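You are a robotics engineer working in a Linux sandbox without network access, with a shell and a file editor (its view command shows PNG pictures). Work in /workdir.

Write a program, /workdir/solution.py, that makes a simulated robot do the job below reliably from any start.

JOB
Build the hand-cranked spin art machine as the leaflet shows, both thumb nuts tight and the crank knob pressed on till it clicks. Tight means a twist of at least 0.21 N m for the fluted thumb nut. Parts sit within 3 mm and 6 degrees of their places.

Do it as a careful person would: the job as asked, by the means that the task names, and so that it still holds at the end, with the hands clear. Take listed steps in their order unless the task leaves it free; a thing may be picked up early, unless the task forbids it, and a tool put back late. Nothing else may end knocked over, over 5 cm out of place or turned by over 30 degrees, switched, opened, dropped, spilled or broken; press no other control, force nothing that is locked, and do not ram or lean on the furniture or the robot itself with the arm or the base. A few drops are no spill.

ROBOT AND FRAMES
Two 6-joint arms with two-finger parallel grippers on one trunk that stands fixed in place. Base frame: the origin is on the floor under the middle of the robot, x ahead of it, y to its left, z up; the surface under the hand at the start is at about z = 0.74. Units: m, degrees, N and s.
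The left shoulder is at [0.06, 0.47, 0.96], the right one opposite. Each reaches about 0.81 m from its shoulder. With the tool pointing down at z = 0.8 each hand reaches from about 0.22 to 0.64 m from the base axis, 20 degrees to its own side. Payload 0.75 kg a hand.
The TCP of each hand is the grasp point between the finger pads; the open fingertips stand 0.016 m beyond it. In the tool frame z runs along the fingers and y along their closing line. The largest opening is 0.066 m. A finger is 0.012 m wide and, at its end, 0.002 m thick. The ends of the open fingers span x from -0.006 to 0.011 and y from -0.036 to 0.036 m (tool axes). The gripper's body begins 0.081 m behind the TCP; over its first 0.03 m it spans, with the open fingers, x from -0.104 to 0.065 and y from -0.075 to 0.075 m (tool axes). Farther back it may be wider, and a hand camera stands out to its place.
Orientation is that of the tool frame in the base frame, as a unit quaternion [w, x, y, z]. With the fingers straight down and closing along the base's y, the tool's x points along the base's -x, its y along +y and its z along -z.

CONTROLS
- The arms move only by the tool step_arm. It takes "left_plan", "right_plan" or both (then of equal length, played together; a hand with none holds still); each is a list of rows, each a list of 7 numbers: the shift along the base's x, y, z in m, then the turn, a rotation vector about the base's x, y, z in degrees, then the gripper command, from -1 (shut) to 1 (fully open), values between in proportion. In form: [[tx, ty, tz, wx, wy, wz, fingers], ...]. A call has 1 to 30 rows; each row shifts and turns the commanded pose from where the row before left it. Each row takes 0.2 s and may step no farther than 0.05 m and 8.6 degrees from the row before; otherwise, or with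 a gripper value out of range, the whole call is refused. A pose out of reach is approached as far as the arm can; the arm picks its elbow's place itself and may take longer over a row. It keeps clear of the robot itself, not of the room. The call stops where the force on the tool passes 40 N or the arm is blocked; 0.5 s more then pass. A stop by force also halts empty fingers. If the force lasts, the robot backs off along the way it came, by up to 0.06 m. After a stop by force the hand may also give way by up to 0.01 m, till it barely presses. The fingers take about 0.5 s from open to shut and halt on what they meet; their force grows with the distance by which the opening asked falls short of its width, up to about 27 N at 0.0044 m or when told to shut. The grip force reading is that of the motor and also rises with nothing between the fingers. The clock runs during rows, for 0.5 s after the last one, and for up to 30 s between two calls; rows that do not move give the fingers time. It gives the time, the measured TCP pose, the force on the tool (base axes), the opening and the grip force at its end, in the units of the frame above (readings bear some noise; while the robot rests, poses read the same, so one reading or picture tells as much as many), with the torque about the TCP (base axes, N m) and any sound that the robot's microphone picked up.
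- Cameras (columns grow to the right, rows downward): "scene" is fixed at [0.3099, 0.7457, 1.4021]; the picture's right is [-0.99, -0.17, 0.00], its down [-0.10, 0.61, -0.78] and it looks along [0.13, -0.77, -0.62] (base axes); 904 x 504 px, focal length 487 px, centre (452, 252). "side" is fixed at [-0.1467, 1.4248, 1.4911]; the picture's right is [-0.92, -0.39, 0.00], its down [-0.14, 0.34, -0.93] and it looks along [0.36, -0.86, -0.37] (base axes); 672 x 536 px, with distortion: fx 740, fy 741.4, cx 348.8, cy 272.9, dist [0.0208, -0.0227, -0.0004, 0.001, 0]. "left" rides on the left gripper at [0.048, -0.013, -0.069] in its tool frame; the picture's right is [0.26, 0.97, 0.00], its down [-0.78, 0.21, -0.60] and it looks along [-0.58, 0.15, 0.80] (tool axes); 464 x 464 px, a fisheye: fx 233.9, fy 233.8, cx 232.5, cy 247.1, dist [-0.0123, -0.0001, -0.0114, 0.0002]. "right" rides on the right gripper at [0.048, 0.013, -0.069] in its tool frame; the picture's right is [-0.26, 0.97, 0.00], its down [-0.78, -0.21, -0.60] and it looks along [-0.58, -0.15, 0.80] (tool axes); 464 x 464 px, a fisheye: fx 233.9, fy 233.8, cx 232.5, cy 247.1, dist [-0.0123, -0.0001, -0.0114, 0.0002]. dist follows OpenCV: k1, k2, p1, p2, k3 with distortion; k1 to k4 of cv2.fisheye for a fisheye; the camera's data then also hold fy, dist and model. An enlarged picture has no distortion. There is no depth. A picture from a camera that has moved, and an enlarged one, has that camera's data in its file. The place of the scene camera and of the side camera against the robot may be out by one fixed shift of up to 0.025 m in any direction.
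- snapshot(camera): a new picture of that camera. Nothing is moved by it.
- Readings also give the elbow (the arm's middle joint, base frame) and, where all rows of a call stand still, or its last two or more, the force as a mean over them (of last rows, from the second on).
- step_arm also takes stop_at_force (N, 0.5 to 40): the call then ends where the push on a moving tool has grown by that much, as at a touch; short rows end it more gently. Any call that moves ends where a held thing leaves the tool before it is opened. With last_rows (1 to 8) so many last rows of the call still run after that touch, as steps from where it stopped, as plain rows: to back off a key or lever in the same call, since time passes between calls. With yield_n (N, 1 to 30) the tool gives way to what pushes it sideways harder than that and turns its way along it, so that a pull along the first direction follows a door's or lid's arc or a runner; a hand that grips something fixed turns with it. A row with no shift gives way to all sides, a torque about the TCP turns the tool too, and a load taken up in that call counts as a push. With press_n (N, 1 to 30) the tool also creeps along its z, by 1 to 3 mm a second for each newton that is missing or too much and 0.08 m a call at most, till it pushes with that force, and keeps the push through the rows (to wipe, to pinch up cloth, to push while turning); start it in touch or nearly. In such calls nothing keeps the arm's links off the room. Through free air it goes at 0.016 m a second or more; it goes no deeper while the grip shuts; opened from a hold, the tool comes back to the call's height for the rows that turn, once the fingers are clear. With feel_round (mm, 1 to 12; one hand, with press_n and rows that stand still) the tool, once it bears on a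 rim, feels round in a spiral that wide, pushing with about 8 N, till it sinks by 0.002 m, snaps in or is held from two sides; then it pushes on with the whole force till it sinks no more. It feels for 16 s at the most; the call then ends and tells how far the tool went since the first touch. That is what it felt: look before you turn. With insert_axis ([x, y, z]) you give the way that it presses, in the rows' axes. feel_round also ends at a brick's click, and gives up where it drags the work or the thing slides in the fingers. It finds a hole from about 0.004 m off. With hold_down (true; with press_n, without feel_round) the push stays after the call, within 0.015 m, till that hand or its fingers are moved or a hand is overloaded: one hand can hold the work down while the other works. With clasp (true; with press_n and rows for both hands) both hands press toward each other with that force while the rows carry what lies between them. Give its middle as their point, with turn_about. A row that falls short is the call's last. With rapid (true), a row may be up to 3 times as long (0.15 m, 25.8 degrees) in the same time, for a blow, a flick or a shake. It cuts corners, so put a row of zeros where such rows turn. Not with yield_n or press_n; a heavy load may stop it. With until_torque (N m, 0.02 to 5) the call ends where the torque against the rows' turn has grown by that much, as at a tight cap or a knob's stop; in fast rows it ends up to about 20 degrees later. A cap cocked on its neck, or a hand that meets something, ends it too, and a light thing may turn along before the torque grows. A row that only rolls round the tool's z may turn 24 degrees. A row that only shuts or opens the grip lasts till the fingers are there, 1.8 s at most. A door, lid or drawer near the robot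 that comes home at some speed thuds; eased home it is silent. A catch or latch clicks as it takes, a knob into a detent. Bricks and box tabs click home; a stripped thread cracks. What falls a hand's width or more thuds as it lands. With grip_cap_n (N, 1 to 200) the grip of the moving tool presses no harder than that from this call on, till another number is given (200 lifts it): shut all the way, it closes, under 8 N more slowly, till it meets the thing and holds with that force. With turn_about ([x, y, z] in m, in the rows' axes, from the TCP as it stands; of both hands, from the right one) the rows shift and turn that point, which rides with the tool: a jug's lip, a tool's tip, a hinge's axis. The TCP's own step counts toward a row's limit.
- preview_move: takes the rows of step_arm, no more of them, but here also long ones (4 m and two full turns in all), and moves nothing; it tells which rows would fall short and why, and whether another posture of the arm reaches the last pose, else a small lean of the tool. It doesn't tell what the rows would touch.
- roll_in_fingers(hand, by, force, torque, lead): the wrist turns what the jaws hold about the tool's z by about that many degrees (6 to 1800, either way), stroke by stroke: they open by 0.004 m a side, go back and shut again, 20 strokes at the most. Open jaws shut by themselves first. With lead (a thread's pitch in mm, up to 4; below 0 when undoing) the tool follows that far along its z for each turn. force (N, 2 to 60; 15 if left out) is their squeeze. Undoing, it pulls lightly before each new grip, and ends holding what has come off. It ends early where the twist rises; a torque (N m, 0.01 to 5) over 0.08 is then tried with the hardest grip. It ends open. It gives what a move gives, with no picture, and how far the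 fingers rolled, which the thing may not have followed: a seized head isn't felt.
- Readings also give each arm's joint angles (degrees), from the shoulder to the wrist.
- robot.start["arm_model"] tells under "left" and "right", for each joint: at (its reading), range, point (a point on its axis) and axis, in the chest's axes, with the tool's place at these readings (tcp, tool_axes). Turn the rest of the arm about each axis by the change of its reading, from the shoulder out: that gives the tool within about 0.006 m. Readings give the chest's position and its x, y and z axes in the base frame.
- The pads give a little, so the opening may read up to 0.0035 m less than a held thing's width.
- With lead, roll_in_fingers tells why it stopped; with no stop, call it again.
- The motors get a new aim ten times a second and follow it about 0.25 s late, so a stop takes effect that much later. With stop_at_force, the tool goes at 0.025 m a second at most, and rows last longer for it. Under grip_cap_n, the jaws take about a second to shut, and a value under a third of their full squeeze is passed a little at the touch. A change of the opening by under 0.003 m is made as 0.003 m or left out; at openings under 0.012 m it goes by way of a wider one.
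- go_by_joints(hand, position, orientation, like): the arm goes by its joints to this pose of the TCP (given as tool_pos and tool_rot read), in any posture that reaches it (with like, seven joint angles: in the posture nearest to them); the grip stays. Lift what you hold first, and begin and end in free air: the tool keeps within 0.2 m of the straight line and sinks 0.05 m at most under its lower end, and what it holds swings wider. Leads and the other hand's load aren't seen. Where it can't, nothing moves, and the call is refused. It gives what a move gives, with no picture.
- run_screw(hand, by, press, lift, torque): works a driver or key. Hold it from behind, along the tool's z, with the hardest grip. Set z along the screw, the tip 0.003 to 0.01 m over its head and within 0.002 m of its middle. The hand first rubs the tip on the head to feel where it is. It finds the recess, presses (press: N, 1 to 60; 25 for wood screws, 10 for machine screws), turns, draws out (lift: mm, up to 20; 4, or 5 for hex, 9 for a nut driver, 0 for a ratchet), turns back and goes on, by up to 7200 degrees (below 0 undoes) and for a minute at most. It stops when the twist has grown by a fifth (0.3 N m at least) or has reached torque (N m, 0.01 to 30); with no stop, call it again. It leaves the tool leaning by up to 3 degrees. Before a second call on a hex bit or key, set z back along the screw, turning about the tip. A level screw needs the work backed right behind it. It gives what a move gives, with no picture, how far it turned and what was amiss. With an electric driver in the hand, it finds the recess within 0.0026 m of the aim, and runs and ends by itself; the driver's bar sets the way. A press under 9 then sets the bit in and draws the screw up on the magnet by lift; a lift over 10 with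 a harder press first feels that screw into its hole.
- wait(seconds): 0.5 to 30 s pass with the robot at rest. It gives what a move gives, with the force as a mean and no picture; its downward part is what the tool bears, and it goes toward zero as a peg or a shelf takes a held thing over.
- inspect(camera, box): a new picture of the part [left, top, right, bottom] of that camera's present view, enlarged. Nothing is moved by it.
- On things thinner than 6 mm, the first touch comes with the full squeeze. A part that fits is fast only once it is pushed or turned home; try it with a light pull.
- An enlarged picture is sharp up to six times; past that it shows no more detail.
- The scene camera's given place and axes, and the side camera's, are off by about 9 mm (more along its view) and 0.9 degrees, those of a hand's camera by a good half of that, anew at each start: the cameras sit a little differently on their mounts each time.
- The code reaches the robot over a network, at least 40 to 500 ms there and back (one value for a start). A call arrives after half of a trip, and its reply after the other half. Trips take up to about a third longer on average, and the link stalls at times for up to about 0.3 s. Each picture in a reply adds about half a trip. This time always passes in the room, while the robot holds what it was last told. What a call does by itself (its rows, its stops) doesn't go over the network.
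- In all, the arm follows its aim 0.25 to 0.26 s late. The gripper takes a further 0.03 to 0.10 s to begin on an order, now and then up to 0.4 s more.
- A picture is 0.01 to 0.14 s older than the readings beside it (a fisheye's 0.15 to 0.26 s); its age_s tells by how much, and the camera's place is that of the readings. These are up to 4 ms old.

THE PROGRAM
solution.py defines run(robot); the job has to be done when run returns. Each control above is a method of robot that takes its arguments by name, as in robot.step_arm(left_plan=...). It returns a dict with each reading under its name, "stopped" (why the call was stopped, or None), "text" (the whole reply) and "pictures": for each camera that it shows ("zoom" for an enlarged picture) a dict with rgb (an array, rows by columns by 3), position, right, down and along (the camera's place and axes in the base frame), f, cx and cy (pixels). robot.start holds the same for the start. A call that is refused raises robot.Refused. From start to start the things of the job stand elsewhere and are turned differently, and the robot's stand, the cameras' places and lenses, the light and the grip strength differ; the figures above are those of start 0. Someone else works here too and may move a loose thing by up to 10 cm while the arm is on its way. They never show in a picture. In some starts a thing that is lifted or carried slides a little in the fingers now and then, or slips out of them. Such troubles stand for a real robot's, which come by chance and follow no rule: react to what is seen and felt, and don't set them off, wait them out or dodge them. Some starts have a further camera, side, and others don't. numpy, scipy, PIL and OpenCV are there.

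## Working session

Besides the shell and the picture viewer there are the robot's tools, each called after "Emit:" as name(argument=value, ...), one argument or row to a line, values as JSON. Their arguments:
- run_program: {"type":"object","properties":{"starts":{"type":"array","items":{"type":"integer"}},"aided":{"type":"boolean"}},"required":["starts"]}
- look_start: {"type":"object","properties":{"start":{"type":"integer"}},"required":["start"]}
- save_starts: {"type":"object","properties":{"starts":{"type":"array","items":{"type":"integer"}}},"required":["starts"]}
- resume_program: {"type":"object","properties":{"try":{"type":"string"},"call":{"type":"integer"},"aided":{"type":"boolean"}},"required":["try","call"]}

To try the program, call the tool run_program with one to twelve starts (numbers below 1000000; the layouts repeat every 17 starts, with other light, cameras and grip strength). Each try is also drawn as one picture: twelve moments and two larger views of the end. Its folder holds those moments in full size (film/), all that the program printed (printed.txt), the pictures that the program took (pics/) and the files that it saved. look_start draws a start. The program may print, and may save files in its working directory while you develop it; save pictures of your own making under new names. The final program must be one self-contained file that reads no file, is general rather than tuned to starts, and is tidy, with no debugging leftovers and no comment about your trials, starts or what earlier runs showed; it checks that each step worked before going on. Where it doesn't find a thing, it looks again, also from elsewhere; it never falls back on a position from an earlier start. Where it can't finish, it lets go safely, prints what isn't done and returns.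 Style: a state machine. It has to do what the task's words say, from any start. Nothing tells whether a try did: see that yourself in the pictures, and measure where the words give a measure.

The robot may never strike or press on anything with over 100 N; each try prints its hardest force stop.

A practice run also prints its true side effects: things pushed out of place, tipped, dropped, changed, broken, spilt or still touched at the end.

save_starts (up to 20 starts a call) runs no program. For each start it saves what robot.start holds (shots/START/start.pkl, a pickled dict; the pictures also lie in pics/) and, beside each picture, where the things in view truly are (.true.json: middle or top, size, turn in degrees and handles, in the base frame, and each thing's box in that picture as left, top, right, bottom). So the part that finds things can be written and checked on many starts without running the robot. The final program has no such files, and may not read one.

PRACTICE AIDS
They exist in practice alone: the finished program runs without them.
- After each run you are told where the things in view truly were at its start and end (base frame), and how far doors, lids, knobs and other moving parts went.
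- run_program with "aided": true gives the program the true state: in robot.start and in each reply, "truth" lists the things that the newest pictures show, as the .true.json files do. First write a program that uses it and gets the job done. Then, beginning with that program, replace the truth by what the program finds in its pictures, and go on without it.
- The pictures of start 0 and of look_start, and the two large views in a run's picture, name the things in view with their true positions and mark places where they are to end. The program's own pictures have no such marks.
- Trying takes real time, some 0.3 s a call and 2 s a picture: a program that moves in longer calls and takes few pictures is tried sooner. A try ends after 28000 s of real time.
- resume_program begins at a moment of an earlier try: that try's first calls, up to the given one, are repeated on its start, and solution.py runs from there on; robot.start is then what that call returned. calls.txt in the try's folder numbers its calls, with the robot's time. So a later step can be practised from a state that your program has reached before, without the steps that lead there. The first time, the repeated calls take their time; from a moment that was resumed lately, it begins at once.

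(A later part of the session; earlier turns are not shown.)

```bash
cd /workdir; cat dev/harness.py; cat dev/usedev.sh; cat solution.py; cat dev/sim.py; cat dev/q7.py
```

```text
"""Dev harness: logging, checkpoints, resume. Settings in /workdir/dev/ctl.json: {"resume": [folder, n], "stop": done, "setbacks": n}"""
import sys,os,json,time,io,traceback; sys.path[:0]=['/workdir/src','/workdir/dev']
os.environ.setdefault('OMP_NUM_THREADS','1')
import pickle,resource,re
import l_task, i_world, f_belief, e_vision, g_arm
from l_task import *
cv2.setNumThreads(1)
np.set_printoptions(precision=1,suppress=True,linewidth=250)
REG={**{'S'+k:v for k,v in SHAPES.items()},**{'Q'+k:v for k,v in SQUARES.items()},**{'U'+k:v for k,v in UNDER_SQUARES.items()},'F1':FINGERS[1],'F-1':FINGERS[-1],'palm':PALM,'deck':DECK,'stand':LEAFLET_STAND}
BACK={id(v):k for k,v in REG.items()}
class P(pickle.Pickler):
    def persistent_id(s,o):
        if isinstance(o,Proxy): return 'robot'
        if isinstance(o,View): return ('view',o.white,o.size,o.f,o.middle,o.fisheye,getattr(o,'radii',None) if o.fisheye else None)
        return BACK.get(id(o))
class U(pickle.Unpickler):
    robot=None
    def persistent_load(s,k):
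        if isinstance(k,tuple):
            v=View.__new__(View); _,v.white,v.size,v.f,v.middle,v.fisheye,v.radii=k; v.angles=np.linspace(0,1.45,3000); return v
        return s.robot if k=='robot' else REG[k]
def loadp(path,robot=None):
    u=U(open(path,'rb')); u.robot=robot; return u.load()
class Halt(Exception): pass
class Proxy:
    def __init__(s,r,n=0): s.r,s.n,s.start,s.Refused,s.t,s.texts=r,n,r.start,r.Refused,0,open('texts.txt','w')
    def __getattr__(s,k):
        f=getattr(s.r,k)
        def g(**a):
            s.n+=1
            try: r=f(**a)
            except s.Refused as e: log('REFUSED',k,e); raise
            s.t=r.get('t',s.t) or s.t
            for p in r.get('pictures',{}).values(): p['n']=s.n
            if 'truth' in r: s.truth=r['truth']
            if k not in('snapshot','inspect'):
                extra=' | '.join(l for l in r['text'].split('\n') if not l.startswith(('left_','right_','chest','t:')))
                print(s.n,k,{x:y for x,y in a.items() if 'plan' not in x},extra,[(x,y) for x,y in r.items() if 'sound' in x],file=s.texts,flush=True)
                if r.get('stopped') or 'out of reach' in extra or k=='roll_in_fingers' or 'press_n' in a or any(w in extra for w in('heard',)): log('  !',k,re.sub(r"\w+ joints allow[^|]*",'',extra)[:300],[(r[x+'_tool_pos'],r[x+'_force']) for x in SIDES if x+'_plan' in a])
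            return r
        return g
LOG=None; R=None; FITS=[]
def log(*a): print('%d %.0fs'%(R.n,R.t),*a,file=LOG,flush=True)
def mm(x): return np.asarray(x)*1e3
def tw(x): return np.r_[x[:3]*1e3,np.degrees(x[3:])]
_v=View.__init__
def vinit(s,p,white=None): _v(s,p,white); s.n=p.get('n',0); s.meta={k:v for k,v in p.items() if k!='rgb'}
View.__init__=vinit
def snap(tag,views,camera,subjects,things):
    FITS.append(dict(n=R.n,tag=tag,views=[(v.n,v.meta,v.white) for v in views],camera=camera,sub=[(t.kind,t.pose,BACK.get(id(t.shape))) for t in subjects],things=[(t.kind,t.pose,BACK.get(id(t.shape))) for t in things if t not in subjects]))
def wrap(cls,name,after,before=None):
    f=getattr(cls,name)
    def g(s,*a,**k):
        b=before(s,*a,**k) if before else None
        r=f(s,*a,**k); after(s,r,b,*a,**k); return r
    setattr(cls,name,g)
def _obs(W,r,b,arm,views,subs):
    if subs:
        log('  obs',arm.side[0],'d',tw(difference(arm.hand,b)),' '.join('%s%s:%.0f'%('' if t in r else '~',t.kind,t.score*100) for t in subs)); snap('obs',views,arm.camera,subs,W.scene(arm))
wrap(World,'observe',_obs,lambda W,arm,v,s:arm.hand)
def _hold(W,r,b,arm,views):
    d=difference(inv(arm.grasp),inv(b)); log('  hold',r,'%.0f'%(arm.held.score*100),'moved(tool)',tw(d),'open %.1f'%(arm.opening*1e3)); sc=W.scene(arm); snap('hold',views,arm.camera,[arm.held],sc)
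wrap(World,'check_hold',_hold,lambda W,arm,v:arm.grasp)
wrap(World,'discover',lambda W,r,b,arm,k:log('  found',[(t.kind,round(t.score*100),tuple(np.round(t.middle*1e3).astype(int).tolist()),round(tilt(t.pose)),*'P'*t.propped) for t in r],'missing',W.missing(),*(('truth',truth_of(BB[0].step.kind)) if W.fallen else ())) or snap('disc',[arm.view],arm.camera,[],W.scene(arm)))
wrap(World,'find_square',lambda W,r,b,arm,g:log('  square',r,'%.1f'%g.square,'vs base %.1f'%((yaw(g.pose)+g.square-yaw(W.base.pose)+45)%90-45)))
wrap(World,'look',lambda W,r,b,arm:[log('  doubted',t.kind,mm(t.pose[:2,3])) for t in W.things if t.doubted and t not in b],lambda W,arm:[t for t in W.things if t.doubted])
wrap(World,'find_leaflet',lambda W,r,b,arm:log('  leaflet',W.leaflet and mm(W.leaflet.pose[:2,3]-W.base.pose[:2,3])))
wrap(Arm,'calibrate_mount',lambda a,r,b:log('  mount',r))
wrap(Arm,'home_in',lambda a,r,b,goal,point,*x,**k:R.n>b and log('  home %.1f in %d'%(r*1e3,R.n-b),tw(difference(a.hand@shift(*point),goal@shift(*point)))),lambda a,*x,**k:R.n)
def off(B): return tw(difference(B.arm.hand@inv(B.arm.grasp),B.goal))
wrap(Builder,'sink',lambda B,r,b,h,*x,**k:log('  sink to %.1f'%(h*1e3),off(B)))
TR=[]
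wrap(Arm,'nudge',lambda a,r,b,*x,**k:a.held and BB and TR.append('(%.1f %.1f|%.1f)'%tuple(off(BB[0])[:3])))
BB=[]
wrap(Builder,'feed',lambda B,r,b,h,*x,**k:log('  feed to %.1f'%(h*1e3),r,''.join(TR),off(B)[3:],'F',B.arm.force),lambda *a,**k:TR.clear())
def _mv(B,m,b):
    if m.part: log('  plan %.1f'%m.cost,m.arm.side,m.part.kind,mm(m.part.pose[:2,3]),'lean %.0f'%(180-tilt(m.part.pose@m.grasp.taken)),'seat' if m.spot is None else 'spot %s tilt %.0f'%(mm(m.spot[:2,3]),tilt(m.spot)),'cpu %.1f'%(time.process_time()-b))
wrap(Builder,'best_move',_mv,lambda B:time.process_time())
wrap(Arm,'roll',lambda a,r,b,d,*x,**k:d>0 and log('  roll %.0f -> %.1f twist %.2f open %.1f'%(d,a.rolled,a.twist,a.opening*1e3),mm(apply(a.hand,ON_AXIS)-BB[0].goal[:3,3])))
wrap(World,'find_turn',lambda W,r,b,arm,w,ri,an:log('  turn',w.kind,r,'%.1f'%wrapped(yaw(w.pose)-yaw(W.base.pose),180)))
wrap(Arm,'follow',lambda a,r,b,*x,**k:a.asked==0 and not a.held and a.force[2]>7 and log('  push',mm(apply(a.hand,(0,0,TIP))),a.force))
wrap(Builder,'twist_home',lambda B,r,b:log('  twisted',r,'%.2f'%B.arm.twist))
wrap(Arm,'take_aim',lambda a,r,b:b and log('  aim',a.side),lambda a:a.astray)
wrap(Builder,'push',lambda B,r,b,p,w:log('  PUSH',p.kind,w and (w[0].side,mm(w[2]),'lean %.0f'%(180-tilt(p.pose@w[1])),p.doubted)))
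wrap(Builder,'ease',lambda B,r,b:log('  EASE',B.spin))
_fa=e_vision.fit_alone
def fa(views,camera,thing,things,root,rounds=4):
    b=thing.pose; r=_fa(views,camera,thing,things,root,rounds); log('  alone',thing.kind,'%.0f'%(r.overall*100),tw(difference(thing.pose,b))); snap('alone',views,camera,[thing],things); return r
l_task.fit_alone=fa
Thing.propped=False
def truth_of(kind):
    name={'bush':'bush','pillar':'pillar','bridge':'bridge','teal bottle':'bottle','pink bottle':'bottle','canvas':'mini canvas','cradle':'cradle'}.get(kind,kind); T=getattr(R,'__dict__',{}).get('truth') or []
    T=T.get('things',T) if isinstance(T,dict) else T
    return [(np.round(mm(t['centre'])).astype(int).tolist(),t['yaw'],t['tilt']) for t in T if name in t['name']]
def inject(B,rng):
    arm=B.arm; play=arm.play
    def p(rows,**o):
        del arm.play; k=int(rng.integers(1,len(rows)+1)); rows=np.array(rows)[:k+2][-30:] if len(rows)<=30 else np.array(rows)[:min(k+2,30)]; k=min(k,len(rows)-1)
        g=np.r_[np.full(k,-1.),np.full(len(rows)-k,min(1,2*(arm.opening+.008)/OPEN-1))]
        arm.read(R.step_arm(**{arm.side+'_plan':np.c_[rows,g].tolist()})); arm.read(R.step_arm(**{arm.side+'_plan':[[0,0,0,0,0,0,1 if arm.opening>.05 else g[-1]]]})); arm.aim,arm.way,arm.astray=forward(arm.side,arm.q)[0],np.zeros(6),True
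        arm.own_things(); log('DROP',arm.held.kind,k,mm(arm.held.middle)); raise Stopped('injected')
    arm.play=p
def run(robot):
    global LOG,R
    ctl=json.load(open('/workdir/dev/ctl.json')); LOG=open('log.txt','w'); os.makedirs('ck',exist_ok=True); R=Proxy(robot)
    if ctl.get('resume') and robot.start.get('t',0)>0:
        folder,n=ctl['resume'][os.getcwd().split('start')[-1]]; R.n=n; B,name=loadp('/workdir/runs/%s/ck/%d.pkl'%(folder,n),R); state=getattr(B,name); B.tight=getattr(B,'tight',False); [setattr(a,'clicked',getattr(a,'clicked',False)) for a in B.world.arms.values()]; exec(ctl.get('exec',''),globals(),{'B':B})
        if ctl.get('state'): state=getattr(B,ctl['state'])
    else: B=Builder(R); state=B.calibrate
    start=int(os.getcwd().split('start')[-1]); rng=np.random.default_rng(start+ctl.get('seed',0)); dropped=set(); lo,hi,prob=ctl.get('drops',{}).get(str(start),(0,0,0))
    BB.append(B); setbacks=0; t0=time.time()
    try:
        while state:
            name=state.__name__
            if ctl.get('nonuts') and B.done in(9,10) and name=='choose': B.done=11
            if name in('choose','insert','tighten','press','release','take','survey','check','finish'): P(open('ck/%d.pkl'%R.n,'wb')).dump((B,name))
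            if B.done>=ctl.get('stop',99) or hi and B.done>hi: break
            if B.tries['in vain']>=ctl.get('searches',9) or B.world.setbacks>=ctl.get('setbacks',99) or name=='give_up' and hi:
                if hi and B.done in(9,10,11,12,15,16) and not B.arm.held and name in('choose','give_up'): log('SETBACK SKIP',B.step.kind); B.begin(B.done+1); state=B.choose; continue
                if name!='recover': break
            if name=='carry' and lo<=B.done<=hi and B.done not in dropped and B.move.spot is None:
                dropped.add(B.done)
                if rng.random()<prob and not B.arm.astray and all(a.parked or a is B.arm for a in B.world.arms.values()): inject(B,rng)
            log(name.upper(),B.done,B.step.kind)
            try: state=state()
            except (Setback,robot.Refused,np.linalg.LinAlgError) as e:
                log('SETBACK',e); B.trouble,state=e,B.recover; setbacks+=1
    except Exception: log('CRASH',traceback.format_exc())
    log('END done',B.done,'real %.0f cpu %.0f rss %d'%(time.time()-t0,time.process_time(),resource.getrusage(0).ru_maxrss/1024)); pickle.dump(FITS,open('fits.pkl','wb'))
#!/bin/sh
printf "import sys; sys.path[:0]=['/workdir/dev']\nfrom harness import run\n" > /workdir/solution.py
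import sys; sys.path[:0]=['/workdir/dev']
from harness import run
"""sim.py from to : planner-only runs on random layouts"""
from harness import *
import harness
class Q: n=0; t=0
harness.R=Q; harness.LOG=open('/dev/null','w')
ZONE={'bridge':(120,167,-34,16),'bowl':(-115,10,310,445),'ring':(100,290,280,445),'crank gear':(60,290,-330,-250),'double gear':(-70,200,-540,-360),'cradle':(-80,265,-560,-225),'canvas':(-175,20,-540,-300),
 'spindle gear':(-110,270,-530,-320),'teal bottle':(-185,185,-510,-220),'pink bottle':(-185,125,-535,-70),'crank arm':(-185,255,40,300),'knob':(-195,130,-335,325),'nut':(-195,120,-560,60),'pillar':(-200,195,-360,325),'bush':(-200,180,-220,310)}
def layout(seed):
    rng=np.random.default_rng(seed); B,_=loadp('/workdir/runs/028_start19/ck/66.pkl'); W=B.world
    b=pose(rot_z(rng.uniform(-95,-85)),(rng.choice([rng.uniform(.365,.40),rng.uniform(.365,.5)]),rng.uniform(-.11,.085),TABLE_Z)); W.base.pose=b
    W.leaflet.pose=pose(rot_z(rng.uniform(-98,-82)),b[:3,3]+(rng.uniform(.215,.26),rng.uniform(-.2,.2),0)); st=W.first('stand'); st.pose=W.leaflet.pose
    W.things=[W.things[0],W.base,W.leaflet,st]
    for k,z in ZONE.items():
        for _ in range(KIT[k]):
            tree=spatial.cKDTree(np.vstack([t.points[:,:2] for t in W.things[1:]]))
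            for it in range(3000):
                x=rng.uniform(*z[:2]) if k not in SMALL or rng.random()<.4 else rng.uniform(z[0],-95)
                a=rng.choice([-90,90])+rng.uniform(-3,3) if k=='bridge' else rng.uniform(0,360)
                t=Thing(k,pose(rot_z(a),b[:3,3]+(x/1e3,rng.uniform(*z[2:])/1e3,0))@RESTS[k][int(k=='knob')]); t.pose[:2,3]+=t.pose[:2,3]-t.middle[:2]; t.score=1
                P=t.points
                inside=any(o.shape.distance(apply(inv(o.pose),[[*t.middle[:2],TABLE_Z+h] for h in(.002,.006)])).min()<0 or o.kind=='ring' and np.linalg.norm(o.middle-t.middle)<.09 for o in W.things[1:])
                if P[:,0].min()>max(.187,b[0,3]-.205) and tree.query(P[:,:2])[0].min()>(.018 if k!='bridge' else .004) and not inside and np.linalg.norm(t.middle[:2]-shoulder('left' if t.middle[1]>0 else 'right')[:2])<(.66 if k!='bridge' else 1): break
            else: return layout(seed+100000)
            W.things.append(t)
    return B
def go(B,verbose=False):
    W=B.world; out=[]
    for done in range(B.done,len(STEPS)):
        B.begin(done); kind=B.step.kind; txt=''
        if B.step.support in SQUARES: B.support.square=np.random.default_rng(done).uniform(0,90)
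        if not W.loose(kind): continue
        for it in range(8):
            m=B.best_move()
            if kind=='bridge' and m.cost>7 and B.count('tow')<=2:
                br=W.loose(kind)[0]; tw=towing(W,br)
                if tw: txt+='tow '; br.pose=br.pose@shift(x=tw[2])
                continue
            if m is NO_MOVE and hasattr(l_task,'dragging') and B.count('drag')<3:
                d=dragging(W,W.loose(kind)[0])
                if d: txt+='DRAG '; W.loose(kind)[0].pose=shift(*d[2])@W.loose(kind)[0].pose; continue
            if m is NO_MOVE: p=W.loose(kind)[0]; return out+['%s:%sNONE %s %.0f'%(kind,txt,mm(p.middle[:2]).round(),yaw(p.pose) if tilt(p.pose)<20 else np.degrees(np.arctan2(p.pose[1,2],p.pose[0,2])))]
            B.move=m; B.spin=0; goal=B.goal
            txt+='%s%s%.0f/%.0f(%.1f)'%('' if m.spot is None else 'via' if m.part.kind==kind else 'ASIDE-'+m.part.kind,m.arm.side[0].upper(),180-tilt(m.part.pose@m.grasp.taken),180-tilt(goal@m.grasp.held),m.cost)
            m.part.pose=goal
            if m.spot is None: m.part.seat=inv(W.base.pose)@goal; break
        else: return out+['%s:LOOP %s'%(kind,txt)]
        if verbose or 'ASIDE' in txt or 'DRAG' in txt or max(map(float,re.findall(r'\((.*?)\)',txt)))>8: out.append(kind+':'+txt)
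    try: pressing(W,W.first('knob'))
    except Setback: out.append('NONE press')
    return out
if __name__=='__main__':
    seeds=range(int(sys.argv[1]),int(sys.argv[2])) if len(sys.argv)==3 else map(int,sys.argv[1].split(','))
    for s in seeds:
        t0=time.time(); B=layout(s); o=go(B); print(s,'%.0fs'%(time.time()-t0),mm(B.world.base.pose[:2,3]).round(),' | '.join(o),flush=True)
"""shoving on logged states: q7.py start:n ..."""
from harness import *
import harness,glob
harness.log=lambda *a:None
for a in sys.argv[1:]:
    s,n=a.split(':'); B,name=loadp('/workdir/runs/%s_start%s/ck/%s.pkl'%(os.environ.get('RUN','029'),s,n)); W=B.world; W.shunned=[]; p=W.loose(B.step.kind)[0]
    t0=time.time(); m=B.best_move(); t1=time.time(); w=shoving(W,p)
    print(a,p.kind,mm(p.middle),'cost %.1f %.1fs'%(m.cost,t1-t0),w and (w[0].side,mm(w[2]),'tip',mm(apply(p.pose@w[1],(0,0,TIP))),'lean %.0f'%(180-tilt(p.pose@w[1]))),'%.1fs'%(time.time()-t1))
    if w: p.pose=shift(*w[2])@p.pose; print('   then %.1f'%B.best_move().cost)
```

```bash
cd /workdir; echo '{"setbacks":9,"searches":4}' > dev/ctl.json; cd dev; (timeout 500 python3 sim.py 0 8 > /tmp/s1.txt 2>&1 &) ; timeout 500 python3 sim.py 8 16 > /tmp/s2.txt 2>&1; sleep 20; cat /tmp/s1.txt /tmp/s2.txt; df -h /workdir | tail -1; du -sh /workdir/runs
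```

```text
0 25s [374.  49.] 
1 26s [384. -49.] crank arm:viaL28/28(8.1)R4/4(2.4) | knob:viaL15/15(9.2)L47/40(5.4)
8 28s [408.  60.] 
Traceback (most recent call last):
  File "/workdir/dev/sim.py", line 54, in <module>
    t0=time.time(); B=layout(s); o=go(B); print(s,'%.0fs'%(time.time()-t0),mm(B.world.base.pose[:2,3]).round(),' | '.join(o),flush=True)
                                   ~~^^^
  File "/workdir/dev/sim.py", line 36, in go
    if tw: txt+='tow '; br.pose=br.pose@shift(x=tw[2])
                                        ~~~~~^^^^^^^^^
  File "/workdir/src/a_geom.py", line 48, in shift
    return pose(None, (x, y, z))
  File "/workdir/src/a_geom.py", line 43, in pose
    T[:3, 3] = p
    ~^^^^^^^
ValueError: setting an array element with a sequence. The requested array would exceed the maximum number of dimension of 1.
/dev/vda        252G  4.5G   77G   6% /
2.9G	/workdir/runs
```

```bash
cd /workdir/dev; sed -i "s/br.pose=br.pose@shift(x=tw\[2\])/br.pose=shift(*tw[2])@br.pose/; s/hasattr(l_task,'dragging') and //; s/d=dragging(W/d=shoving(W/" sim.py; pkill -f sim.py; (timeout 560 python3 sim.py 2 8 > /tmp/s1.txt 2>&1 &) ; timeout 500 python3 sim.py 9 16 > /tmp/s2.txt 2>&1; sleep 10; cat /tmp/s1.txt /tmp/s2.txt
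```

```text
2 33s [375.   7.] bush:ASIDE-bowlL8/8(5.1)L24/24(2.8) | teal bottle:ASIDE-crank armL0/0(3.4)viaR4/4(2.4)L0/0(0.4) | knob:viaR30/30(8.6)R42/45(3.3)
3 19s [473. -92.] teal bottle:viaR0/0(2.9)ASIDE-knobR8/8(5.3)L14/14(0.9)
4 32s [497.   8.] bridge:viaL45/45(11.4)L20/20(1.7) | teal bottle:viaR0/0(2.4)ASIDE-crank armL4/4(2.6)L0/0(0.4)
5 15s [435. -99.] 
6 28s [415.  83.] teal bottle:ASIDE-knobR3/3(4.6)viaR0/0(2.4)L0/0(0.4)
7 24s [470. -51.] 
9 29s [446.  30.] 
10 32s [477. -10.] teal bottle:viaR0/0(2.7)ASIDE-knobR12/12(5.1)L14/14(0.7)
11 21s [446. -81.] cradle:DRAG R8/8(2.2)
12 21s [398. -42.] teal bottle:ASIDE-crank armR4/4(2.5)ASIDE-knobL3/3(4.5)viaR4/4(2.3)L0/0(0.4)
13 22s [474. -95.] 
14 28s [378.  15.] teal bottle:ASIDE-crank armR14/14(5.8)viaR20/20(2.7)L0/0(0.4)
15 21s [394.   1.] crank arm:viaL8/8(8.6)R14/14(2.1)
```

```bash
cd /workdir; cp -r src dev/src_030; rm -rf runs/029_*/pics runs/029_*/film; cat solution.py
```

```text
import sys; sys.path[:0]=['/workdir/dev']
from harness import run
```

Emit:
run_program(
  starts=[51,53,54,55,57,58,61,63,64,65,66,67],
)

```text
start 51: the program ran to its end; ended at 2007 s after 1282 calls; force stops 0; side effects: none; picture: runs/030_start51/film.png
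truly, at the start (base frame, m): spin art base middle [0.499, -0.095, 0.777], turned -95.0 degrees; brass bush middle [0.304, -0.029, 0.744], turned -99.0 degrees; brass bush middle [0.347, 0.095, 0.744], turned -156.0 degrees; brass bush middle [0.321, -0.102, 0.744], turned -44.0 degrees; crank gear middle [0.696, -0.365, 0.767], turned -102.0 degrees; double gear middle [0.432, -0.588, 0.755], turned 72.0 degrees; spindle gear middle [0.662, -0.522, 0.775], turned 147.0 degrees; spacer pillar middle [0.287, 0.232, 0.76], turned 5.0 degrees; spacer pillar middle [0.362, -0.018, 0.76], turned -44.0 degrees; bridge bar middle [0.652, -0.085, 0.75], turned -88.0 degrees; spin paint bottle middle [0.371, -0.211, 0.784], turned -78.0 degrees; spin paint bottle middle [0.568, -0.453, 0.784], turned -5.0 degrees; splash bowl middle [0.404, 0.225, 0.766], turned -90.0 degrees; canvas cradle middle [0.451, -0.35, 0.752], turned -1.0 degrees; mini canvas middle [0.468, -0.45, 0.748], turned -168.0 degrees; guard ring middle [0.635, 0.327, 0.748], turned -168.0 degrees
truly, at the end (base frame, m): spin art base middle [0.498, -0.094, 0.777], turned -94.0 degrees; brass bush middle [0.497, -0.106, 0.761], turned -101.0 degrees; brass bush middle [0.503, -0.038, 0.761], turned -160.0 degrees; brass bush middle [0.493, -0.179, 0.761], turned -65.0 degrees; crank gear middle [0.492, -0.179, 0.792], turned -95.0 degrees; double gear middle [0.497, -0.106, 0.78], turned 144.0 degrees; spindle gear middle [0.502, -0.038, 0.8], turned 176.0 degrees; spacer pillar middle [0.509, 0.063, 0.777], turned -15.0 degrees; spacer pillar middle [0.487, -0.252, 0.777], turned -84.0 degrees; bridge bar middle [0.499, -0.094, 0.808], turned -94.0 degrees; spin paint bottle middle [0.46, 0.067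, 0.801], turned -96.0 degrees; spin paint bottle middle [0.559, 0.059, 0.801], turned 112.0 degrees; splash bowl middle [0.503, -0.037, 0.832], turned 56.0 degrees; canvas cradle middle [0.502, -0.039, 0.835], turned 86.0 degrees; mini canvas middle [0.502, -0.039, 0.848], turned 85.0 degrees; guard ring middle [0.502, -0.036, 0.858], turned -156.0 degrees

start 53: the program ran to its end; ended at 2260 s after 1216 calls; force stops 0; side effects: none; picture: runs/030_start53/film.png
truly, at the start (base frame, m): spin art base middle [0.384, -0.05, 0.777], turned -90.0 degrees; brass bush middle [0.212, -0.064, 0.744], turned 123.0 degrees; brass bush middle [0.235, 0.079, 0.744], turned -126.0 degrees; brass bush middle [0.209, 0.181, 0.744], turned 171.0 degrees; crank gear middle [0.513, -0.326, 0.767], turned -80.0 degrees; double gear middle [0.505, -0.478, 0.755], turned -71.0 degrees; spindle gear middle [0.379, -0.569, 0.775], turned 80.0 degrees; spacer pillar middle [0.278, -0.053, 0.76], turned -151.0 degrees; spacer pillar middle [0.277, 0.193, 0.76], turned 180.0 degrees; bridge bar middle [0.542, -0.035, 0.75], turned -91.0 degrees; spin paint bottle middle [0.272, -0.123, 0.784], turned -137.0 degrees; spin paint bottle middle [0.252, -0.479, 0.784], turned -38.0 degrees; splash bowl middle [0.302, 0.328, 0.766], turned -174.0 degrees; canvas cradle middle [0.388, -0.326, 0.752], turned -93.0 degrees; mini canvas middle [0.248, -0.395, 0.748], turned 170.0 degrees; guard ring middle [0.572, 0.391, 0.748], turned 150.0 degrees
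truly, at the end (base frame, m): spin art base middle [0.384, -0.049, 0.777], turned -90.0 degrees; brass bush middle [0.383, -0.06, 0.761], turned -11.0 degrees; brass bush middle [0.384, -0.133, 0.761], turned 115.0 degrees; brass bush middle [0.383, 0.007, 0.761], turned -52.0 degrees; crank gear middle [0.384, -0.134, 0.792], turned -93.0 degrees; double gear middle [0.383, -0.061, 0.78], turned -24.0 degrees; spindle gear middle [0.383, 0.008, 0.8], turned -178.0 degrees; spacer pillar middle [0.384, -0.207, 0.777], turned 167.0 degrees; spacer pillar middle [0.383, 0.109, 0.777], turned -179.0 degrees; bridge bar middle [0.383, -0.048, 0.808], turned -90.0 degrees; spin paint bottle middle [0.334, 0.109, 0.801], turned -107.0 degrees; spin paint bottle middle [0.433, 0.11, 0.801], turned 131.0 degrees; splash bowl middle [0.383, 0.008, 0.832], turned 157.0 degrees; canvas cradle middle [0.384, 0.007, 0.835], turned 92.0 degrees; mini canvas middle [0.384, 0.007, 0.848], turned 92.0 degrees; guard ring middle [0.383, 0.007, 0.858], turned 107.0 degrees

start 54: the program ran to its end; ended at 1832 s after 1309 calls; force stops 0; side effects: none; picture: runs/030_start54/film.png
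truly, at the start (base frame, m): spin art base middle [0.478, -0.022, 0.777], turned -92.0 degrees; brass bush middle [0.345, -0.036, 0.744], turned -119.0 degrees; brass bush middle [0.304, 0.088, 0.744], turned 154.0 degrees; brass bush middle [0.329, -0.243, 0.744], turned -37.0 degrees; crank gear middle [0.597, -0.309, 0.767], turned -88.0 degrees; double gear middle [0.671, -0.481, 0.755], turned -177.0 degrees; spindle gear middle [0.518, -0.548, 0.775], turned -31.0 degrees; spacer pillar middle [0.368, 0.112, 0.76], turned 36.0 degrees; spacer pillar middle [0.323, 0.205, 0.76], turned 38.0 degrees; bridge bar middle [0.606, -0.055, 0.75], turned -92.0 degrees; spin paint bottle middle [0.476, -0.395, 0.784], turned -179.0 degrees; spin paint bottle middle [0.351, -0.346, 0.784], turned -122.0 degrees; splash bowl middle [0.417, 0.355, 0.766], turned 175.0 degrees; canvas cradle middle [0.452, -0.308, 0.752], turned 2.0 degrees; mini canvas middle [0.357, -0.465, 0.748], turned 104.0 degrees; guard ring middle [0.683, 0.378, 0.748], turned -78.0 degrees
truly, at the end (base frame, m): spin art base middle [0.476, -0.023, 0.777], turned -93.0 degrees; brass bush middle [0.472, -0.108, 0.761], turned -136.0 degrees; brass bush middle [0.475, -0.035, 0.761], turned 117.0 degrees; brass bush middle [0.478, 0.033, 0.761], turned 103.0 degrees; crank gear middle [0.472, -0.108, 0.792], turned -2.0 degrees; double gear middle [0.475, -0.035, 0.78], turned -122.0 degrees; spindle gear middle [0.478, 0.033, 0.8], turned -4.0 degrees; spacer pillar middle [0.468, -0.181, 0.777], turned 17.0 degrees; spacer pillar middle [0.483, 0.135, 0.777], turned 50.0 degrees; bridge bar middle [0.475, -0.023, 0.808], turned -93.0 degrees; spin paint bottle middle [0.432, 0.137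, 0.801], turned -61.0 degrees; spin paint bottle middle [0.533, 0.132, 0.801], turned -94.0 degrees; splash bowl middle [0.479, 0.033, 0.832], turned 109.0 degrees; canvas cradle middle [0.478, 0.033, 0.835], turned -92.0 degrees; mini canvas middle [0.477, 0.032, 0.848], turned 88.0 degrees; guard ring middle [0.479, 0.034, 0.858], turned -110.0 degrees

start 55: the program ran to its end; ended at 1559 s after 1206 calls; force stops 0; side effects: none; picture: runs/030_start55/film.png
truly, at the start (base frame, m): spin art base middle [0.449, -0.062, 0.777], turned -91.0 degrees; brass bush middle [0.273, -0.066, 0.744], turned -172.0 degrees; brass bush middle [0.325, -0.079, 0.744], turned -162.0 degrees; brass bush middle [0.327, 0.024, 0.744], turned 27.0 degrees; crank gear middle [0.525, -0.323, 0.767], turned -90.0 degrees; double gear middle [0.449, -0.445, 0.755], turned -90.0 degrees; spindle gear middle [0.557, -0.432, 0.775], turned -128.0 degrees; spacer pillar middle [0.278, 0.046, 0.76], turned -40.0 degrees; spacer pillar middle [0.343, 0.124, 0.76], turned 36.0 degrees; bridge bar middle [0.572, -0.056, 0.75], turned -89.0 degrees; spin paint bottle middle [0.301, -0.276, 0.784], turned -133.0 degrees; spin paint bottle middle [0.545, -0.563, 0.784], turned -173.0 degrees; splash bowl middle [0.337, 0.297, 0.766], turned -77.0 degrees; canvas cradle middle [0.671, -0.355, 0.752], turned -106.0 degrees; mini canvas middle [0.316, -0.474, 0.748], turned 34.0 degrees; guard ring middle [0.568, 0.307, 0.748], turned -179.0 degrees
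truly, at the end (base frame, m): spin art base middle [0.448, -0.061, 0.777], turned -91.0 degrees; brass bush middle [0.448, -0.074, 0.761], turned 127.0 degrees; brass bush middle [0.447, -0.146, 0.761], turned -134.0 degrees; crank gear middle [0.446, -0.146, 0.792], turned -90.0 degrees; double gear middle [0.448, -0.074, 0.78], turned -44.0 degrees; spindle gear middle [0.449, -0.005, 0.8], turned -95.0 degrees; spacer pillar middle [0.444, -0.219, 0.777], turned -89.0 degrees; spacer pillar middle [0.451, 0.096, 0.777], turned 28.0 degrees; bridge bar middle [0.448, -0.062, 0.808], turned -91.0 degrees; spin paint bottle middle [0.402, 0.098, 0.801], turned -150.0 degrees; spin paint bottle middle [0.502, 0.095, 0.801], turned -69.0 degrees; splash bowl middle [0.449, -0.006, 0.832], turned -139.0 degrees; canvas cradle middle [0.449, -0.005, 0.835], turned -91.0 degrees; mini canvas middle [0.449, -0.005, 0.848], turned -91.0 degrees; guard ring middle [0.449, -0.006, 0.858], turned -166.0 degrees; crank arm middle [0.447, -0.163, 0.821], turned -90.0 degrees

start 57: the program ran to its end; ended at 1668 s after 1283 calls; force stops 0; side effects: none; picture: runs/030_start57/film.png
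truly, at the start (base frame, m): spin art base middle [0.484, 0.0, 0.777], turned -90.0 degrees; brass bush middle [0.335, 0.157, 0.744], turned 28.0 degrees; brass bush middle [0.362, 0.026, 0.744], turned -99.0 degrees; brass bush middle [0.31, -0.153, 0.744], turned 85.0 degrees; crank gear middle [0.643, -0.293, 0.767], turned -115.0 degrees; double gear middle [0.448, -0.507, 0.755], turned 133.0 degrees; spindle gear middle [0.709, -0.419, 0.775], turned 168.0 degrees; spacer pillar middle [0.377, 0.094, 0.76], turned 125.0 degrees; spacer pillar middle [0.318, -0.284, 0.76], turned 86.0 degrees; bridge bar middle [0.595, 0.033, 0.75], turned -90.0 degrees; spin paint bottle middle [0.31, -0.477, 0.784], turned 81.0 degrees; spin paint bottle middle [0.599, -0.468, 0.784], turned -69.0 degrees; splash bowl middle [0.37, 0.378, 0.766], turned -179.0 degrees; canvas cradle middle [0.495, -0.278, 0.752], turned -110.0 degrees; mini canvas middle [0.354, -0.35, 0.748], turned -17.0 degrees; guard ring middle [0.585, 0.392, 0.748], turned 72.0 degrees
truly, at the end (base frame, m): spin art base middle [0.483, 0.001, 0.777], turned -90.0 degrees; brass bush middle [0.483, 0.057, 0.761], turned 73.0 degrees; brass bush middle [0.484, -0.011, 0.761], turned -66.0 degrees; brass bush middle [0.483, -0.084, 0.761], turned 85.0 degrees; crank gear middle [0.483, -0.084, 0.792], turned 2.0 degrees; double gear middle [0.484, -0.011, 0.78], turned -151.0 degrees; spindle gear middle [0.483, 0.057, 0.8], turned -91.0 degrees; spacer pillar middle [0.483, 0.159, 0.777], turned 140.0 degrees; spacer pillar middle [0.483, -0.157, 0.777], turned 101.0 degrees; bridge bar middle [0.483, 0.002, 0.808], turned -90.0 degrees; spin paint bottle middle [0.433, 0.159, 0.801], turned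 -174.0 degrees; spin paint bottle middle [0.534, 0.159, 0.801], turned 50.0 degrees; splash bowl middle [0.482, 0.058, 0.832], turned 146.0 degrees; canvas cradle middle [0.483, 0.057, 0.835], turned -89.0 degrees; mini canvas middle [0.483, 0.058, 0.848], turned 91.0 degrees; guard ring middle [0.482, 0.057, 0.858], turned 57.0 degrees

start 58: the program ran to its end; ended at 1907 s after 1129 calls; force stops 0; side effects: none; picture: runs/030_start58/film.png
truly, at the start (base frame, m): spin art base middle [0.363, 0.087, 0.777], turned -87.0 degrees; brass bush middle [0.208, 0.132, 0.744], turned -62.0 degrees; brass bush middle [0.307, 0.341, 0.744], turned -177.0 degrees; brass bush middle [0.246, -0.053, 0.744], turned -134.0 degrees; crank gear middle [0.478, -0.171, 0.767], turned -91.0 degrees; double gear middle [0.399, -0.295, 0.755], turned -90.0 degrees; spindle gear middle [0.409, -0.437, 0.775], turned -108.0 degrees; spacer pillar middle [0.242, 0.181, 0.76], turned 33.0 degrees; spacer pillar middle [0.268, -0.142, 0.76], turned 22.0 degrees; bridge bar middle [0.516, 0.099, 0.75], turned 94.0 degrees; spin paint bottle middle [0.27, -0.189, 0.784], turned -31.0 degrees; spin paint bottle middle [0.541, -0.326, 0.784], turned 114.0 degrees; splash bowl middle [0.295, 0.504, 0.766], turned 4.0 degrees; canvas cradle middle [0.627, -0.243, 0.752], turned 95.0 degrees; mini canvas middle [0.249, -0.341, 0.748], turned 6.0 degrees; guard ring middle [0.515, 0.459, 0.748], turned -95.0 degrees
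truly, at the end (base frame, m): spin art base middle [0.36, 0.087, 0.777], turned -88.0 degrees; brass bush middle [0.358, 0.142, 0.761], turned 74.0 degrees; brass bush middle [0.364, 0.002, 0.761], turned 156.0 degrees; brass bush middle [0.361, 0.075, 0.761], turned -26.0 degrees; crank gear middle [0.364, 0.002, 0.792], turned -88.0 degrees; double gear middle [0.361, 0.075, 0.78], turned -34.0 degrees; spindle gear middle [0.358, 0.143, 0.8], turned 93.0 degrees; spacer pillar middle [0.353, 0.245, 0.777], turned 155.0 degrees; spacer pillar middle [0.367, -0.072, 0.777], turned 54.0 degrees; bridge bar middle [0.36, 0.087, 0.808], turned -87.0 degrees; spin paint bottle middle [0.305, 0.243, 0.801], turned 2.0 degrees; spin paint bottle middle [0.404, 0.247, 0.801], turned -124.0 degrees; splash bowl middle [0.357, 0.144, 0.832], turned -54.0 degrees; canvas cradle middle [0.358, 0.143, 0.835], turned 93.0 degrees; mini canvas middle [0.359, 0.142, 0.848], turned -87.0 degrees; guard ring middle [0.358, 0.144, 0.858], turned -134.0 degrees

start 61: the program ran to its end; ended at 1192 s after 756 calls; force stops 0; side effects: none; picture: runs/030_start61/film.png
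truly, at the start (base frame, m): spin art base middle [0.395, -0.054, 0.777], turned -91.0 degrees; brass bush middle [0.213, -0.054, 0.744], turned 11.0 degrees; brass bush middle [0.208, 0.021, 0.744], turned 12.0 degrees; brass bush middle [0.358, 0.188, 0.744], turned -90.0 degrees; crank gear middle [0.682, -0.32, 0.767], turned -161.0 degrees; double gear middle [0.466, -0.428, 0.755], turned -88.0 degrees; spindle gear middle [0.615, -0.451, 0.775], turned -153.0 degrees; spacer pillar middle [0.27, -0.061, 0.76], turned -21.0 degrees; spacer pillar middle [0.236, 0.058, 0.76], turned 169.0 degrees; bridge bar middle [0.524, -0.052, 0.75], turned -88.0 degrees; spin paint bottle middle [0.371, -0.44, 0.784], turned 40.0 degrees; spin paint bottle middle [0.227, -0.33, 0.784], turned 31.0 degrees; splash bowl middle [0.318, 0.372, 0.766], turned 10.0 degrees; canvas cradle middle [0.347, -0.294, 0.752], turned 10.0 degrees; mini canvas middle [0.309, -0.519, 0.748], turned -15.0 degrees; guard ring middle [0.549, 0.36, 0.748], turned 111.0 degrees
truly, at the end (base frame, m): spin art base middle [0.394, -0.055, 0.777], turned -91.0 degrees; brass bush middle [0.392, -0.139, 0.761], turned -178.0 degrees; brass bush middle [0.396, 0.002, 0.761], turned -125.0 degrees; brass bush middle [0.394, -0.067, 0.761], turned -136.0 degrees; crank gear middle [0.393, -0.14, 0.792], turned 177.0 degrees; double gear middle [0.394, -0.067, 0.78], turned -29.0 degrees; spindle gear middle [0.395, 0.001, 0.8], turned -91.0 degrees; spacer pillar middle [0.397, 0.104, 0.777], turned 83.0 degrees; spacer pillar middle [0.392, -0.213, 0.777], turned 15.0 degrees; bridge bar middle [0.394, -0.055, 0.808], turned -91.0 degrees; spin paint bottle middle [0.371, -0.44, 0.784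], turned 40.0 degrees; spin paint bottle middle [0.227, -0.33, 0.784], turned 31.0 degrees; splash bowl middle [0.318, 0.372, 0.766], turned 10.0 degrees; canvas cradle middle [0.347, -0.294, 0.752], turned 10.0 degrees; mini canvas middle [0.309, -0.519, 0.748], turned -15.0 degrees; guard ring middle [0.549, 0.36, 0.748], turned 111.0 degrees
Not done: teal bottle, pink bottle, bowl, cradle, canvas, ring, crank arm, knob (None)

start 63: the program ran to its end; ended at 1459 s after 1134 calls; force stops 0; side effects: none; picture: runs/030_start63/film.png
truly, at the start (base frame, m): spin art base middle [0.384, 0.0, 0.777], turned -90.0 degrees; brass bush middle [0.227, -0.119, 0.744], turned -171.0 degrees; brass bush middle [0.262, 0.063, 0.744], turned -163.0 degrees; brass bush middle [0.227, 0.134, 0.744], turned 123.0 degrees; crank gear middle [0.489, -0.275, 0.767], turned -90.0 degrees; double gear middle [0.461, -0.429, 0.755], turned -74.0 degrees; spindle gear middle [0.587, -0.457, 0.775], turned 98.0 degrees; spacer pillar middle [0.191, -0.12, 0.76], turned -95.0 degrees; spacer pillar middle [0.576, -0.055, 0.76], turned -178.0 degrees; bridge bar middle [0.519, -0.026, 0.75], turned -90.0 degrees; spin paint bottle middle [0.341, -0.339, 0.784], turned -21.0 degrees; spin paint bottle middle [0.242, -0.236, 0.784], turned 93.0 degrees; splash bowl middle [0.387, 0.359, 0.766], turned -103.0 degrees; canvas cradle middle [0.336, -0.252, 0.752], turned -7.0 degrees; mini canvas middle [0.31, -0.521, 0.748], turned 158.0 degrees; guard ring middle [0.662, 0.284, 0.748], turned 94.0 degrees
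truly, at the end (base frame, m): spin art base middle [0.383, 0.0, 0.777], turned -90.0 degrees; brass bush middle [0.383, 0.056, 0.761], turned 53.0 degrees; brass bush middle [0.382, -0.084, 0.761], turned -118.0 degrees; brass bush middle [0.383, -0.012, 0.761], turned -103.0 degrees; crank gear middle [0.382, -0.085, 0.792], turned -90.0 degrees; double gear middle [0.382, -0.012, 0.78], turned -41.0 degrees; spindle gear middle [0.383, 0.056, 0.8], turned 179.0 degrees; spacer pillar middle [0.383, 0.158, 0.777], turned -22.0 degrees; spacer pillar middle [0.382, -0.158, 0.777], turned 165.0 degrees; bridge bar middle [0.383, 0.001, 0.808], turned -90.0 degrees; spin paint bottle middle [0.333, 0.158, 0.801], turned 144.0 degrees; spin paint bottle middle [0.433, 0.158, 0.801], turned 124.0 degrees; splash bowl middle [0.384, 0.056, 0.832], turned -134.0 degrees; canvas cradle middle [0.383, 0.056, 0.835], turned 89.0 degrees; mini canvas middle [0.384, 0.056, 0.848], turned 89.0 degrees; guard ring middle [0.384, 0.057, 0.858], turned 2.0 degrees

start 64: the program ran to its end; ended at 1712 s after 1252 calls; force stops 0; side effects: none; picture: runs/030_start64/film.png
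truly, at the start (base frame, m): spin art base middle [0.434, 0.0, 0.777], turned -90.0 degrees; brass bush middle [0.254, -0.136, 0.744], turned -164.0 degrees; brass bush middle [0.272, 0.064, 0.744], turned 173.0 degrees; brass bush middle [0.332, 0.172, 0.744], turned -174.0 degrees; crank gear middle [0.565, -0.271, 0.767], turned -96.0 degrees; double gear middle [0.448, -0.494, 0.755], turned -178.0 degrees; spindle gear middle [0.624, -0.409, 0.775], turned 144.0 degrees; spacer pillar middle [0.283, -0.31, 0.76], turned -53.0 degrees; spacer pillar middle [0.281, -0.249, 0.76], turned -152.0 degrees; bridge bar middle [0.594, -0.014, 0.75], turned -85.0 degrees; spin paint bottle middle [0.318, -0.139, 0.784], turned -141.0 degrees; spin paint bottle middle [0.314, -0.447, 0.784], turned 166.0 degrees; splash bowl middle [0.341, 0.364, 0.766], turned -38.0 degrees; canvas cradle middle [0.403, -0.247, 0.752], turned 18.0 degrees; mini canvas middle [0.418, -0.387, 0.748], turned 169.0 degrees; guard ring middle [0.602, 0.424, 0.748], turned -154.0 degrees
truly, at the end (base frame, m): spin art base middle [0.433, 0.0, 0.777], turned -90.0 degrees; brass bush middle [0.434, 0.055, 0.761], turned -60.0 degrees; brass bush middle [0.433, -0.085, 0.761], turned -172.0 degrees; brass bush middle [0.434, -0.012, 0.761], turned 171.0 degrees; crank gear middle [0.433, -0.085, 0.792], turned -89.0 degrees; double gear middle [0.433, -0.012, 0.78], turned -120.0 degrees; spindle gear middle [0.434, 0.055, 0.8], turned 176.0 degrees; spacer pillar middle [0.435, 0.157, 0.777], turned -43.0 degrees; spacer pillar middle [0.432, -0.159, 0.777], turned -153.0 degrees; bridge bar middle [0.433, 0.0, 0.808], turned -91.0 degrees; spin paint bottle middle [0.385, 0.158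, 0.801], turned -112.0 degrees; spin paint bottle middle [0.484, 0.158, 0.801], turned -75.0 degrees; splash bowl middle [0.434, 0.056, 0.832], turned -69.0 degrees; canvas cradle middle [0.434, 0.056, 0.835], turned 89.0 degrees; mini canvas middle [0.433, 0.055, 0.848], turned 89.0 degrees; guard ring middle [0.434, 0.056, 0.858], turned -169.0 degrees

start 65: the program ran to its end; ended at 1496 s after 1127 calls; force stops 0; side effects: none; picture: runs/030_start65/film.png
truly, at the start (base frame, m): spin art base middle [0.434, -0.112, 0.777], turned -92.0 degrees; brass bush middle [0.293, -0.153, 0.744], turned 168.0 degrees; brass bush middle [0.287, 0.159, 0.744], turned -110.0 degrees; brass bush middle [0.35, 0.139, 0.744], turned 94.0 degrees; crank gear middle [0.555, -0.431, 0.767], turned 176.0 degrees; double gear middle [0.443, -0.647, 0.755], turned -19.0 degrees; spindle gear middle [0.699, -0.443, 0.775], turned 24.0 degrees; spacer pillar middle [0.325, 0.069, 0.76], turned 137.0 degrees; spacer pillar middle [0.364, -0.455, 0.76], turned 56.0 degrees; bridge bar middle [0.572, -0.135, 0.75], turned -91.0 degrees; spin paint bottle middle [0.287, -0.605, 0.784], turned -47.0 degrees; spin paint bottle middle [0.549, -0.551, 0.784], turned -77.0 degrees; splash bowl middle [0.403, 0.3, 0.766], turned 30.0 degrees; canvas cradle middle [0.388, -0.353, 0.752], turned 0.0 degrees; mini canvas middle [0.292, -0.46, 0.748], turned 86.0 degrees; guard ring middle [0.677, 0.295, 0.748], turned 170.0 degrees
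truly, at the end (base frame, m): spin art base middle [0.434, -0.112, 0.777], turned -92.0 degrees; brass bush middle [0.431, -0.197, 0.761], turned 152.0 degrees; brass bush middle [0.434, -0.124, 0.761], turned -44.0 degrees; brass bush middle [0.435, -0.056, 0.761], turned -148.0 degrees; crank gear middle [0.432, -0.197, 0.792], turned -180.0 degrees; double gear middle [0.433, -0.124, 0.78], turned 33.0 degrees; spindle gear middle [0.436, -0.056, 0.8], turned 90.0 degrees; spacer pillar middle [0.438, 0.046, 0.777], turned 152.0 degrees; spacer pillar middle [0.43, -0.27, 0.777], turned 85.0 degrees; bridge bar middle [0.434, -0.111, 0.808], turned -92.0 degrees; spin paint bottle middle [0.388, 0.047, 0.801], turned 42.0 degrees; spin paint bottle middle [0.488, 0.044, 0.801], turned -18.0 degrees; splash bowl middle [0.435, -0.055, 0.832], turned -97.0 degrees; canvas cradle middle [0.435, -0.056, 0.835], turned 90.0 degrees; mini canvas middle [0.434, -0.057, 0.848], turned 90.0 degrees; guard ring middle [0.434, -0.055, 0.858], turned 136.0 degrees

start 66: the program ran to its end; ended at 1940 s after 1258 calls; force stops 0; side effects: none; picture: runs/030_start66/film.png
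truly, at the start (base frame, m): spin art base middle [0.42, -0.013, 0.777], turned -88.0 degrees; brass bush middle [0.301, 0.21, 0.744], turned 102.0 degrees; brass bush middle [0.239, 0.186, 0.744], turned -169.0 degrees; brass bush middle [0.275, -0.211, 0.744], turned -5.0 degrees; crank gear middle [0.566, -0.304, 0.767], turned -91.0 degrees; double gear middle [0.507, -0.51, 0.755], turned 68.0 degrees; spindle gear middle [0.634, -0.409, 0.775], turned 24.0 degrees; spacer pillar middle [0.28, -0.078, 0.76], turned 6.0 degrees; spacer pillar middle [0.244, 0.054, 0.76], turned -53.0 degrees; bridge bar middle [0.574, -0.002, 0.75], turned -87.0 degrees; spin paint bottle middle [0.388, -0.441, 0.784], turned 176.0 degrees; spin paint bottle middle [0.31, -0.443, 0.784], turned -1.0 degrees; splash bowl middle [0.354, 0.325, 0.766], turned -90.0 degrees; canvas cradle middle [0.415, -0.256, 0.752], turned 5.0 degrees; mini canvas middle [0.389, -0.338, 0.748], turned 7.0 degrees; guard ring middle [0.633, 0.395, 0.748], turned 15.0 degrees
truly, at the end (base frame, m): spin art base middle [0.419, -0.013, 0.777], turned -89.0 degrees; brass bush middle [0.419, -0.025, 0.761], turned -1.0 degrees; brass bush middle [0.418, 0.043, 0.761], turned -47.0 degrees; brass bush middle [0.421, -0.097, 0.761], turned -2.0 degrees; crank gear middle [0.422, -0.098, 0.792], turned -84.0 degrees; double gear middle [0.42, -0.025, 0.78], turned 127.0 degrees; spindle gear middle [0.418, 0.043, 0.8], turned 94.0 degrees; spacer pillar middle [0.423, -0.171, 0.777], turned -22.0 degrees; spacer pillar middle [0.416, 0.145, 0.777], turned 67.0 degrees; bridge bar middle [0.419, -0.014, 0.808], turned -89.0 degrees; spin paint bottle middle [0.366, 0.145, 0.801], turned -79.0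 degrees; spin paint bottle middle [0.466, 0.146, 0.801], turned 101.0 degrees; splash bowl middle [0.418, 0.042, 0.832], turned -104.0 degrees; canvas cradle middle [0.418, 0.043, 0.835], turned 91.0 degrees; mini canvas middle [0.417, 0.042, 0.848], turned -89.0 degrees; guard ring middle [0.418, 0.042, 0.858], turned -44.0 degrees

start 67: the program ran to its end; ended at 2631 s after 1386 calls; force stops 0; side effects: none; picture: runs/030_start67/film.png
truly, at the start (base frame, m): spin art base middle [0.484, 0.05, 0.777], turned -90.0 degrees; brass bush middle [0.665, 0.083, 0.744], turned 71.0 degrees; brass bush middle [0.301, -0.147, 0.744], turned 26.0 degrees; brass bush middle [0.355, 0.041, 0.744], turned -59.0 degrees; crank gear middle [0.64, -0.236, 0.767], turned -4.0 degrees; double gear middle [0.489, -0.319, 0.755], turned -103.0 degrees; spindle gear middle [0.63, -0.386, 0.775], turned -162.0 degrees; spacer pillar middle [0.314, -0.02, 0.76], turned -2.0 degrees; spacer pillar middle [0.355, -0.088, 0.76], turned -27.0 degrees; bridge bar middle [0.604, 0.042, 0.75], turned -87.0 degrees; spin paint bottle middle [0.355, -0.21, 0.784], turned -8.0 degrees; spin paint bottle middle [0.321, -0.427, 0.784], turned -27.0 degrees; splash bowl middle [0.407, 0.407, 0.766], turned -95.0 degrees; canvas cradle middle [0.443, -0.18, 0.752], turned -1.0 degrees; mini canvas middle [0.476, -0.484, 0.748], turned 0.0 degrees; guard ring middle [0.636, 0.399, 0.748], turned -81.0 degrees
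truly, at the end (base frame, m): spin art base middle [0.483, 0.051, 0.777], turned -90.0 degrees; brass bush middle [0.483, 0.039, 0.761], turned 129.0 degrees; brass bush middle [0.484, -0.034, 0.761], turned 89.0 degrees; brass bush middle [0.483, 0.107, 0.761], turned -44.0 degrees; crank gear middle [0.484, -0.034, 0.792], turned 2.0 degrees; double gear middle [0.483, 0.039, 0.78], turned -116.0 degrees; spindle gear middle [0.483, 0.107, 0.8], turned -90.0 degrees; spacer pillar middle [0.484, -0.107, 0.777], turned -17.0 degrees; spacer pillar middle [0.482, 0.209, 0.777], turned 4.0 degrees; bridge bar middle [0.483, 0.05, 0.808], turned -90.0 degrees; spin paint bottle middle [0.432, 0.209, 0.801], turned 19.0 degrees; spin paint bottle middle [0.532, 0.209, 0.801], turned 89.0 degrees; splash bowl middle [0.483, 0.106, 0.832], turned -124.0 degrees; canvas cradle middle [0.482, 0.107, 0.835], turned 90.0 degrees; mini canvas middle [0.482, 0.108, 0.848], turned 89.0 degrees; guard ring middle [0.482, 0.107, 0.858], turned -126.0 degrees
```

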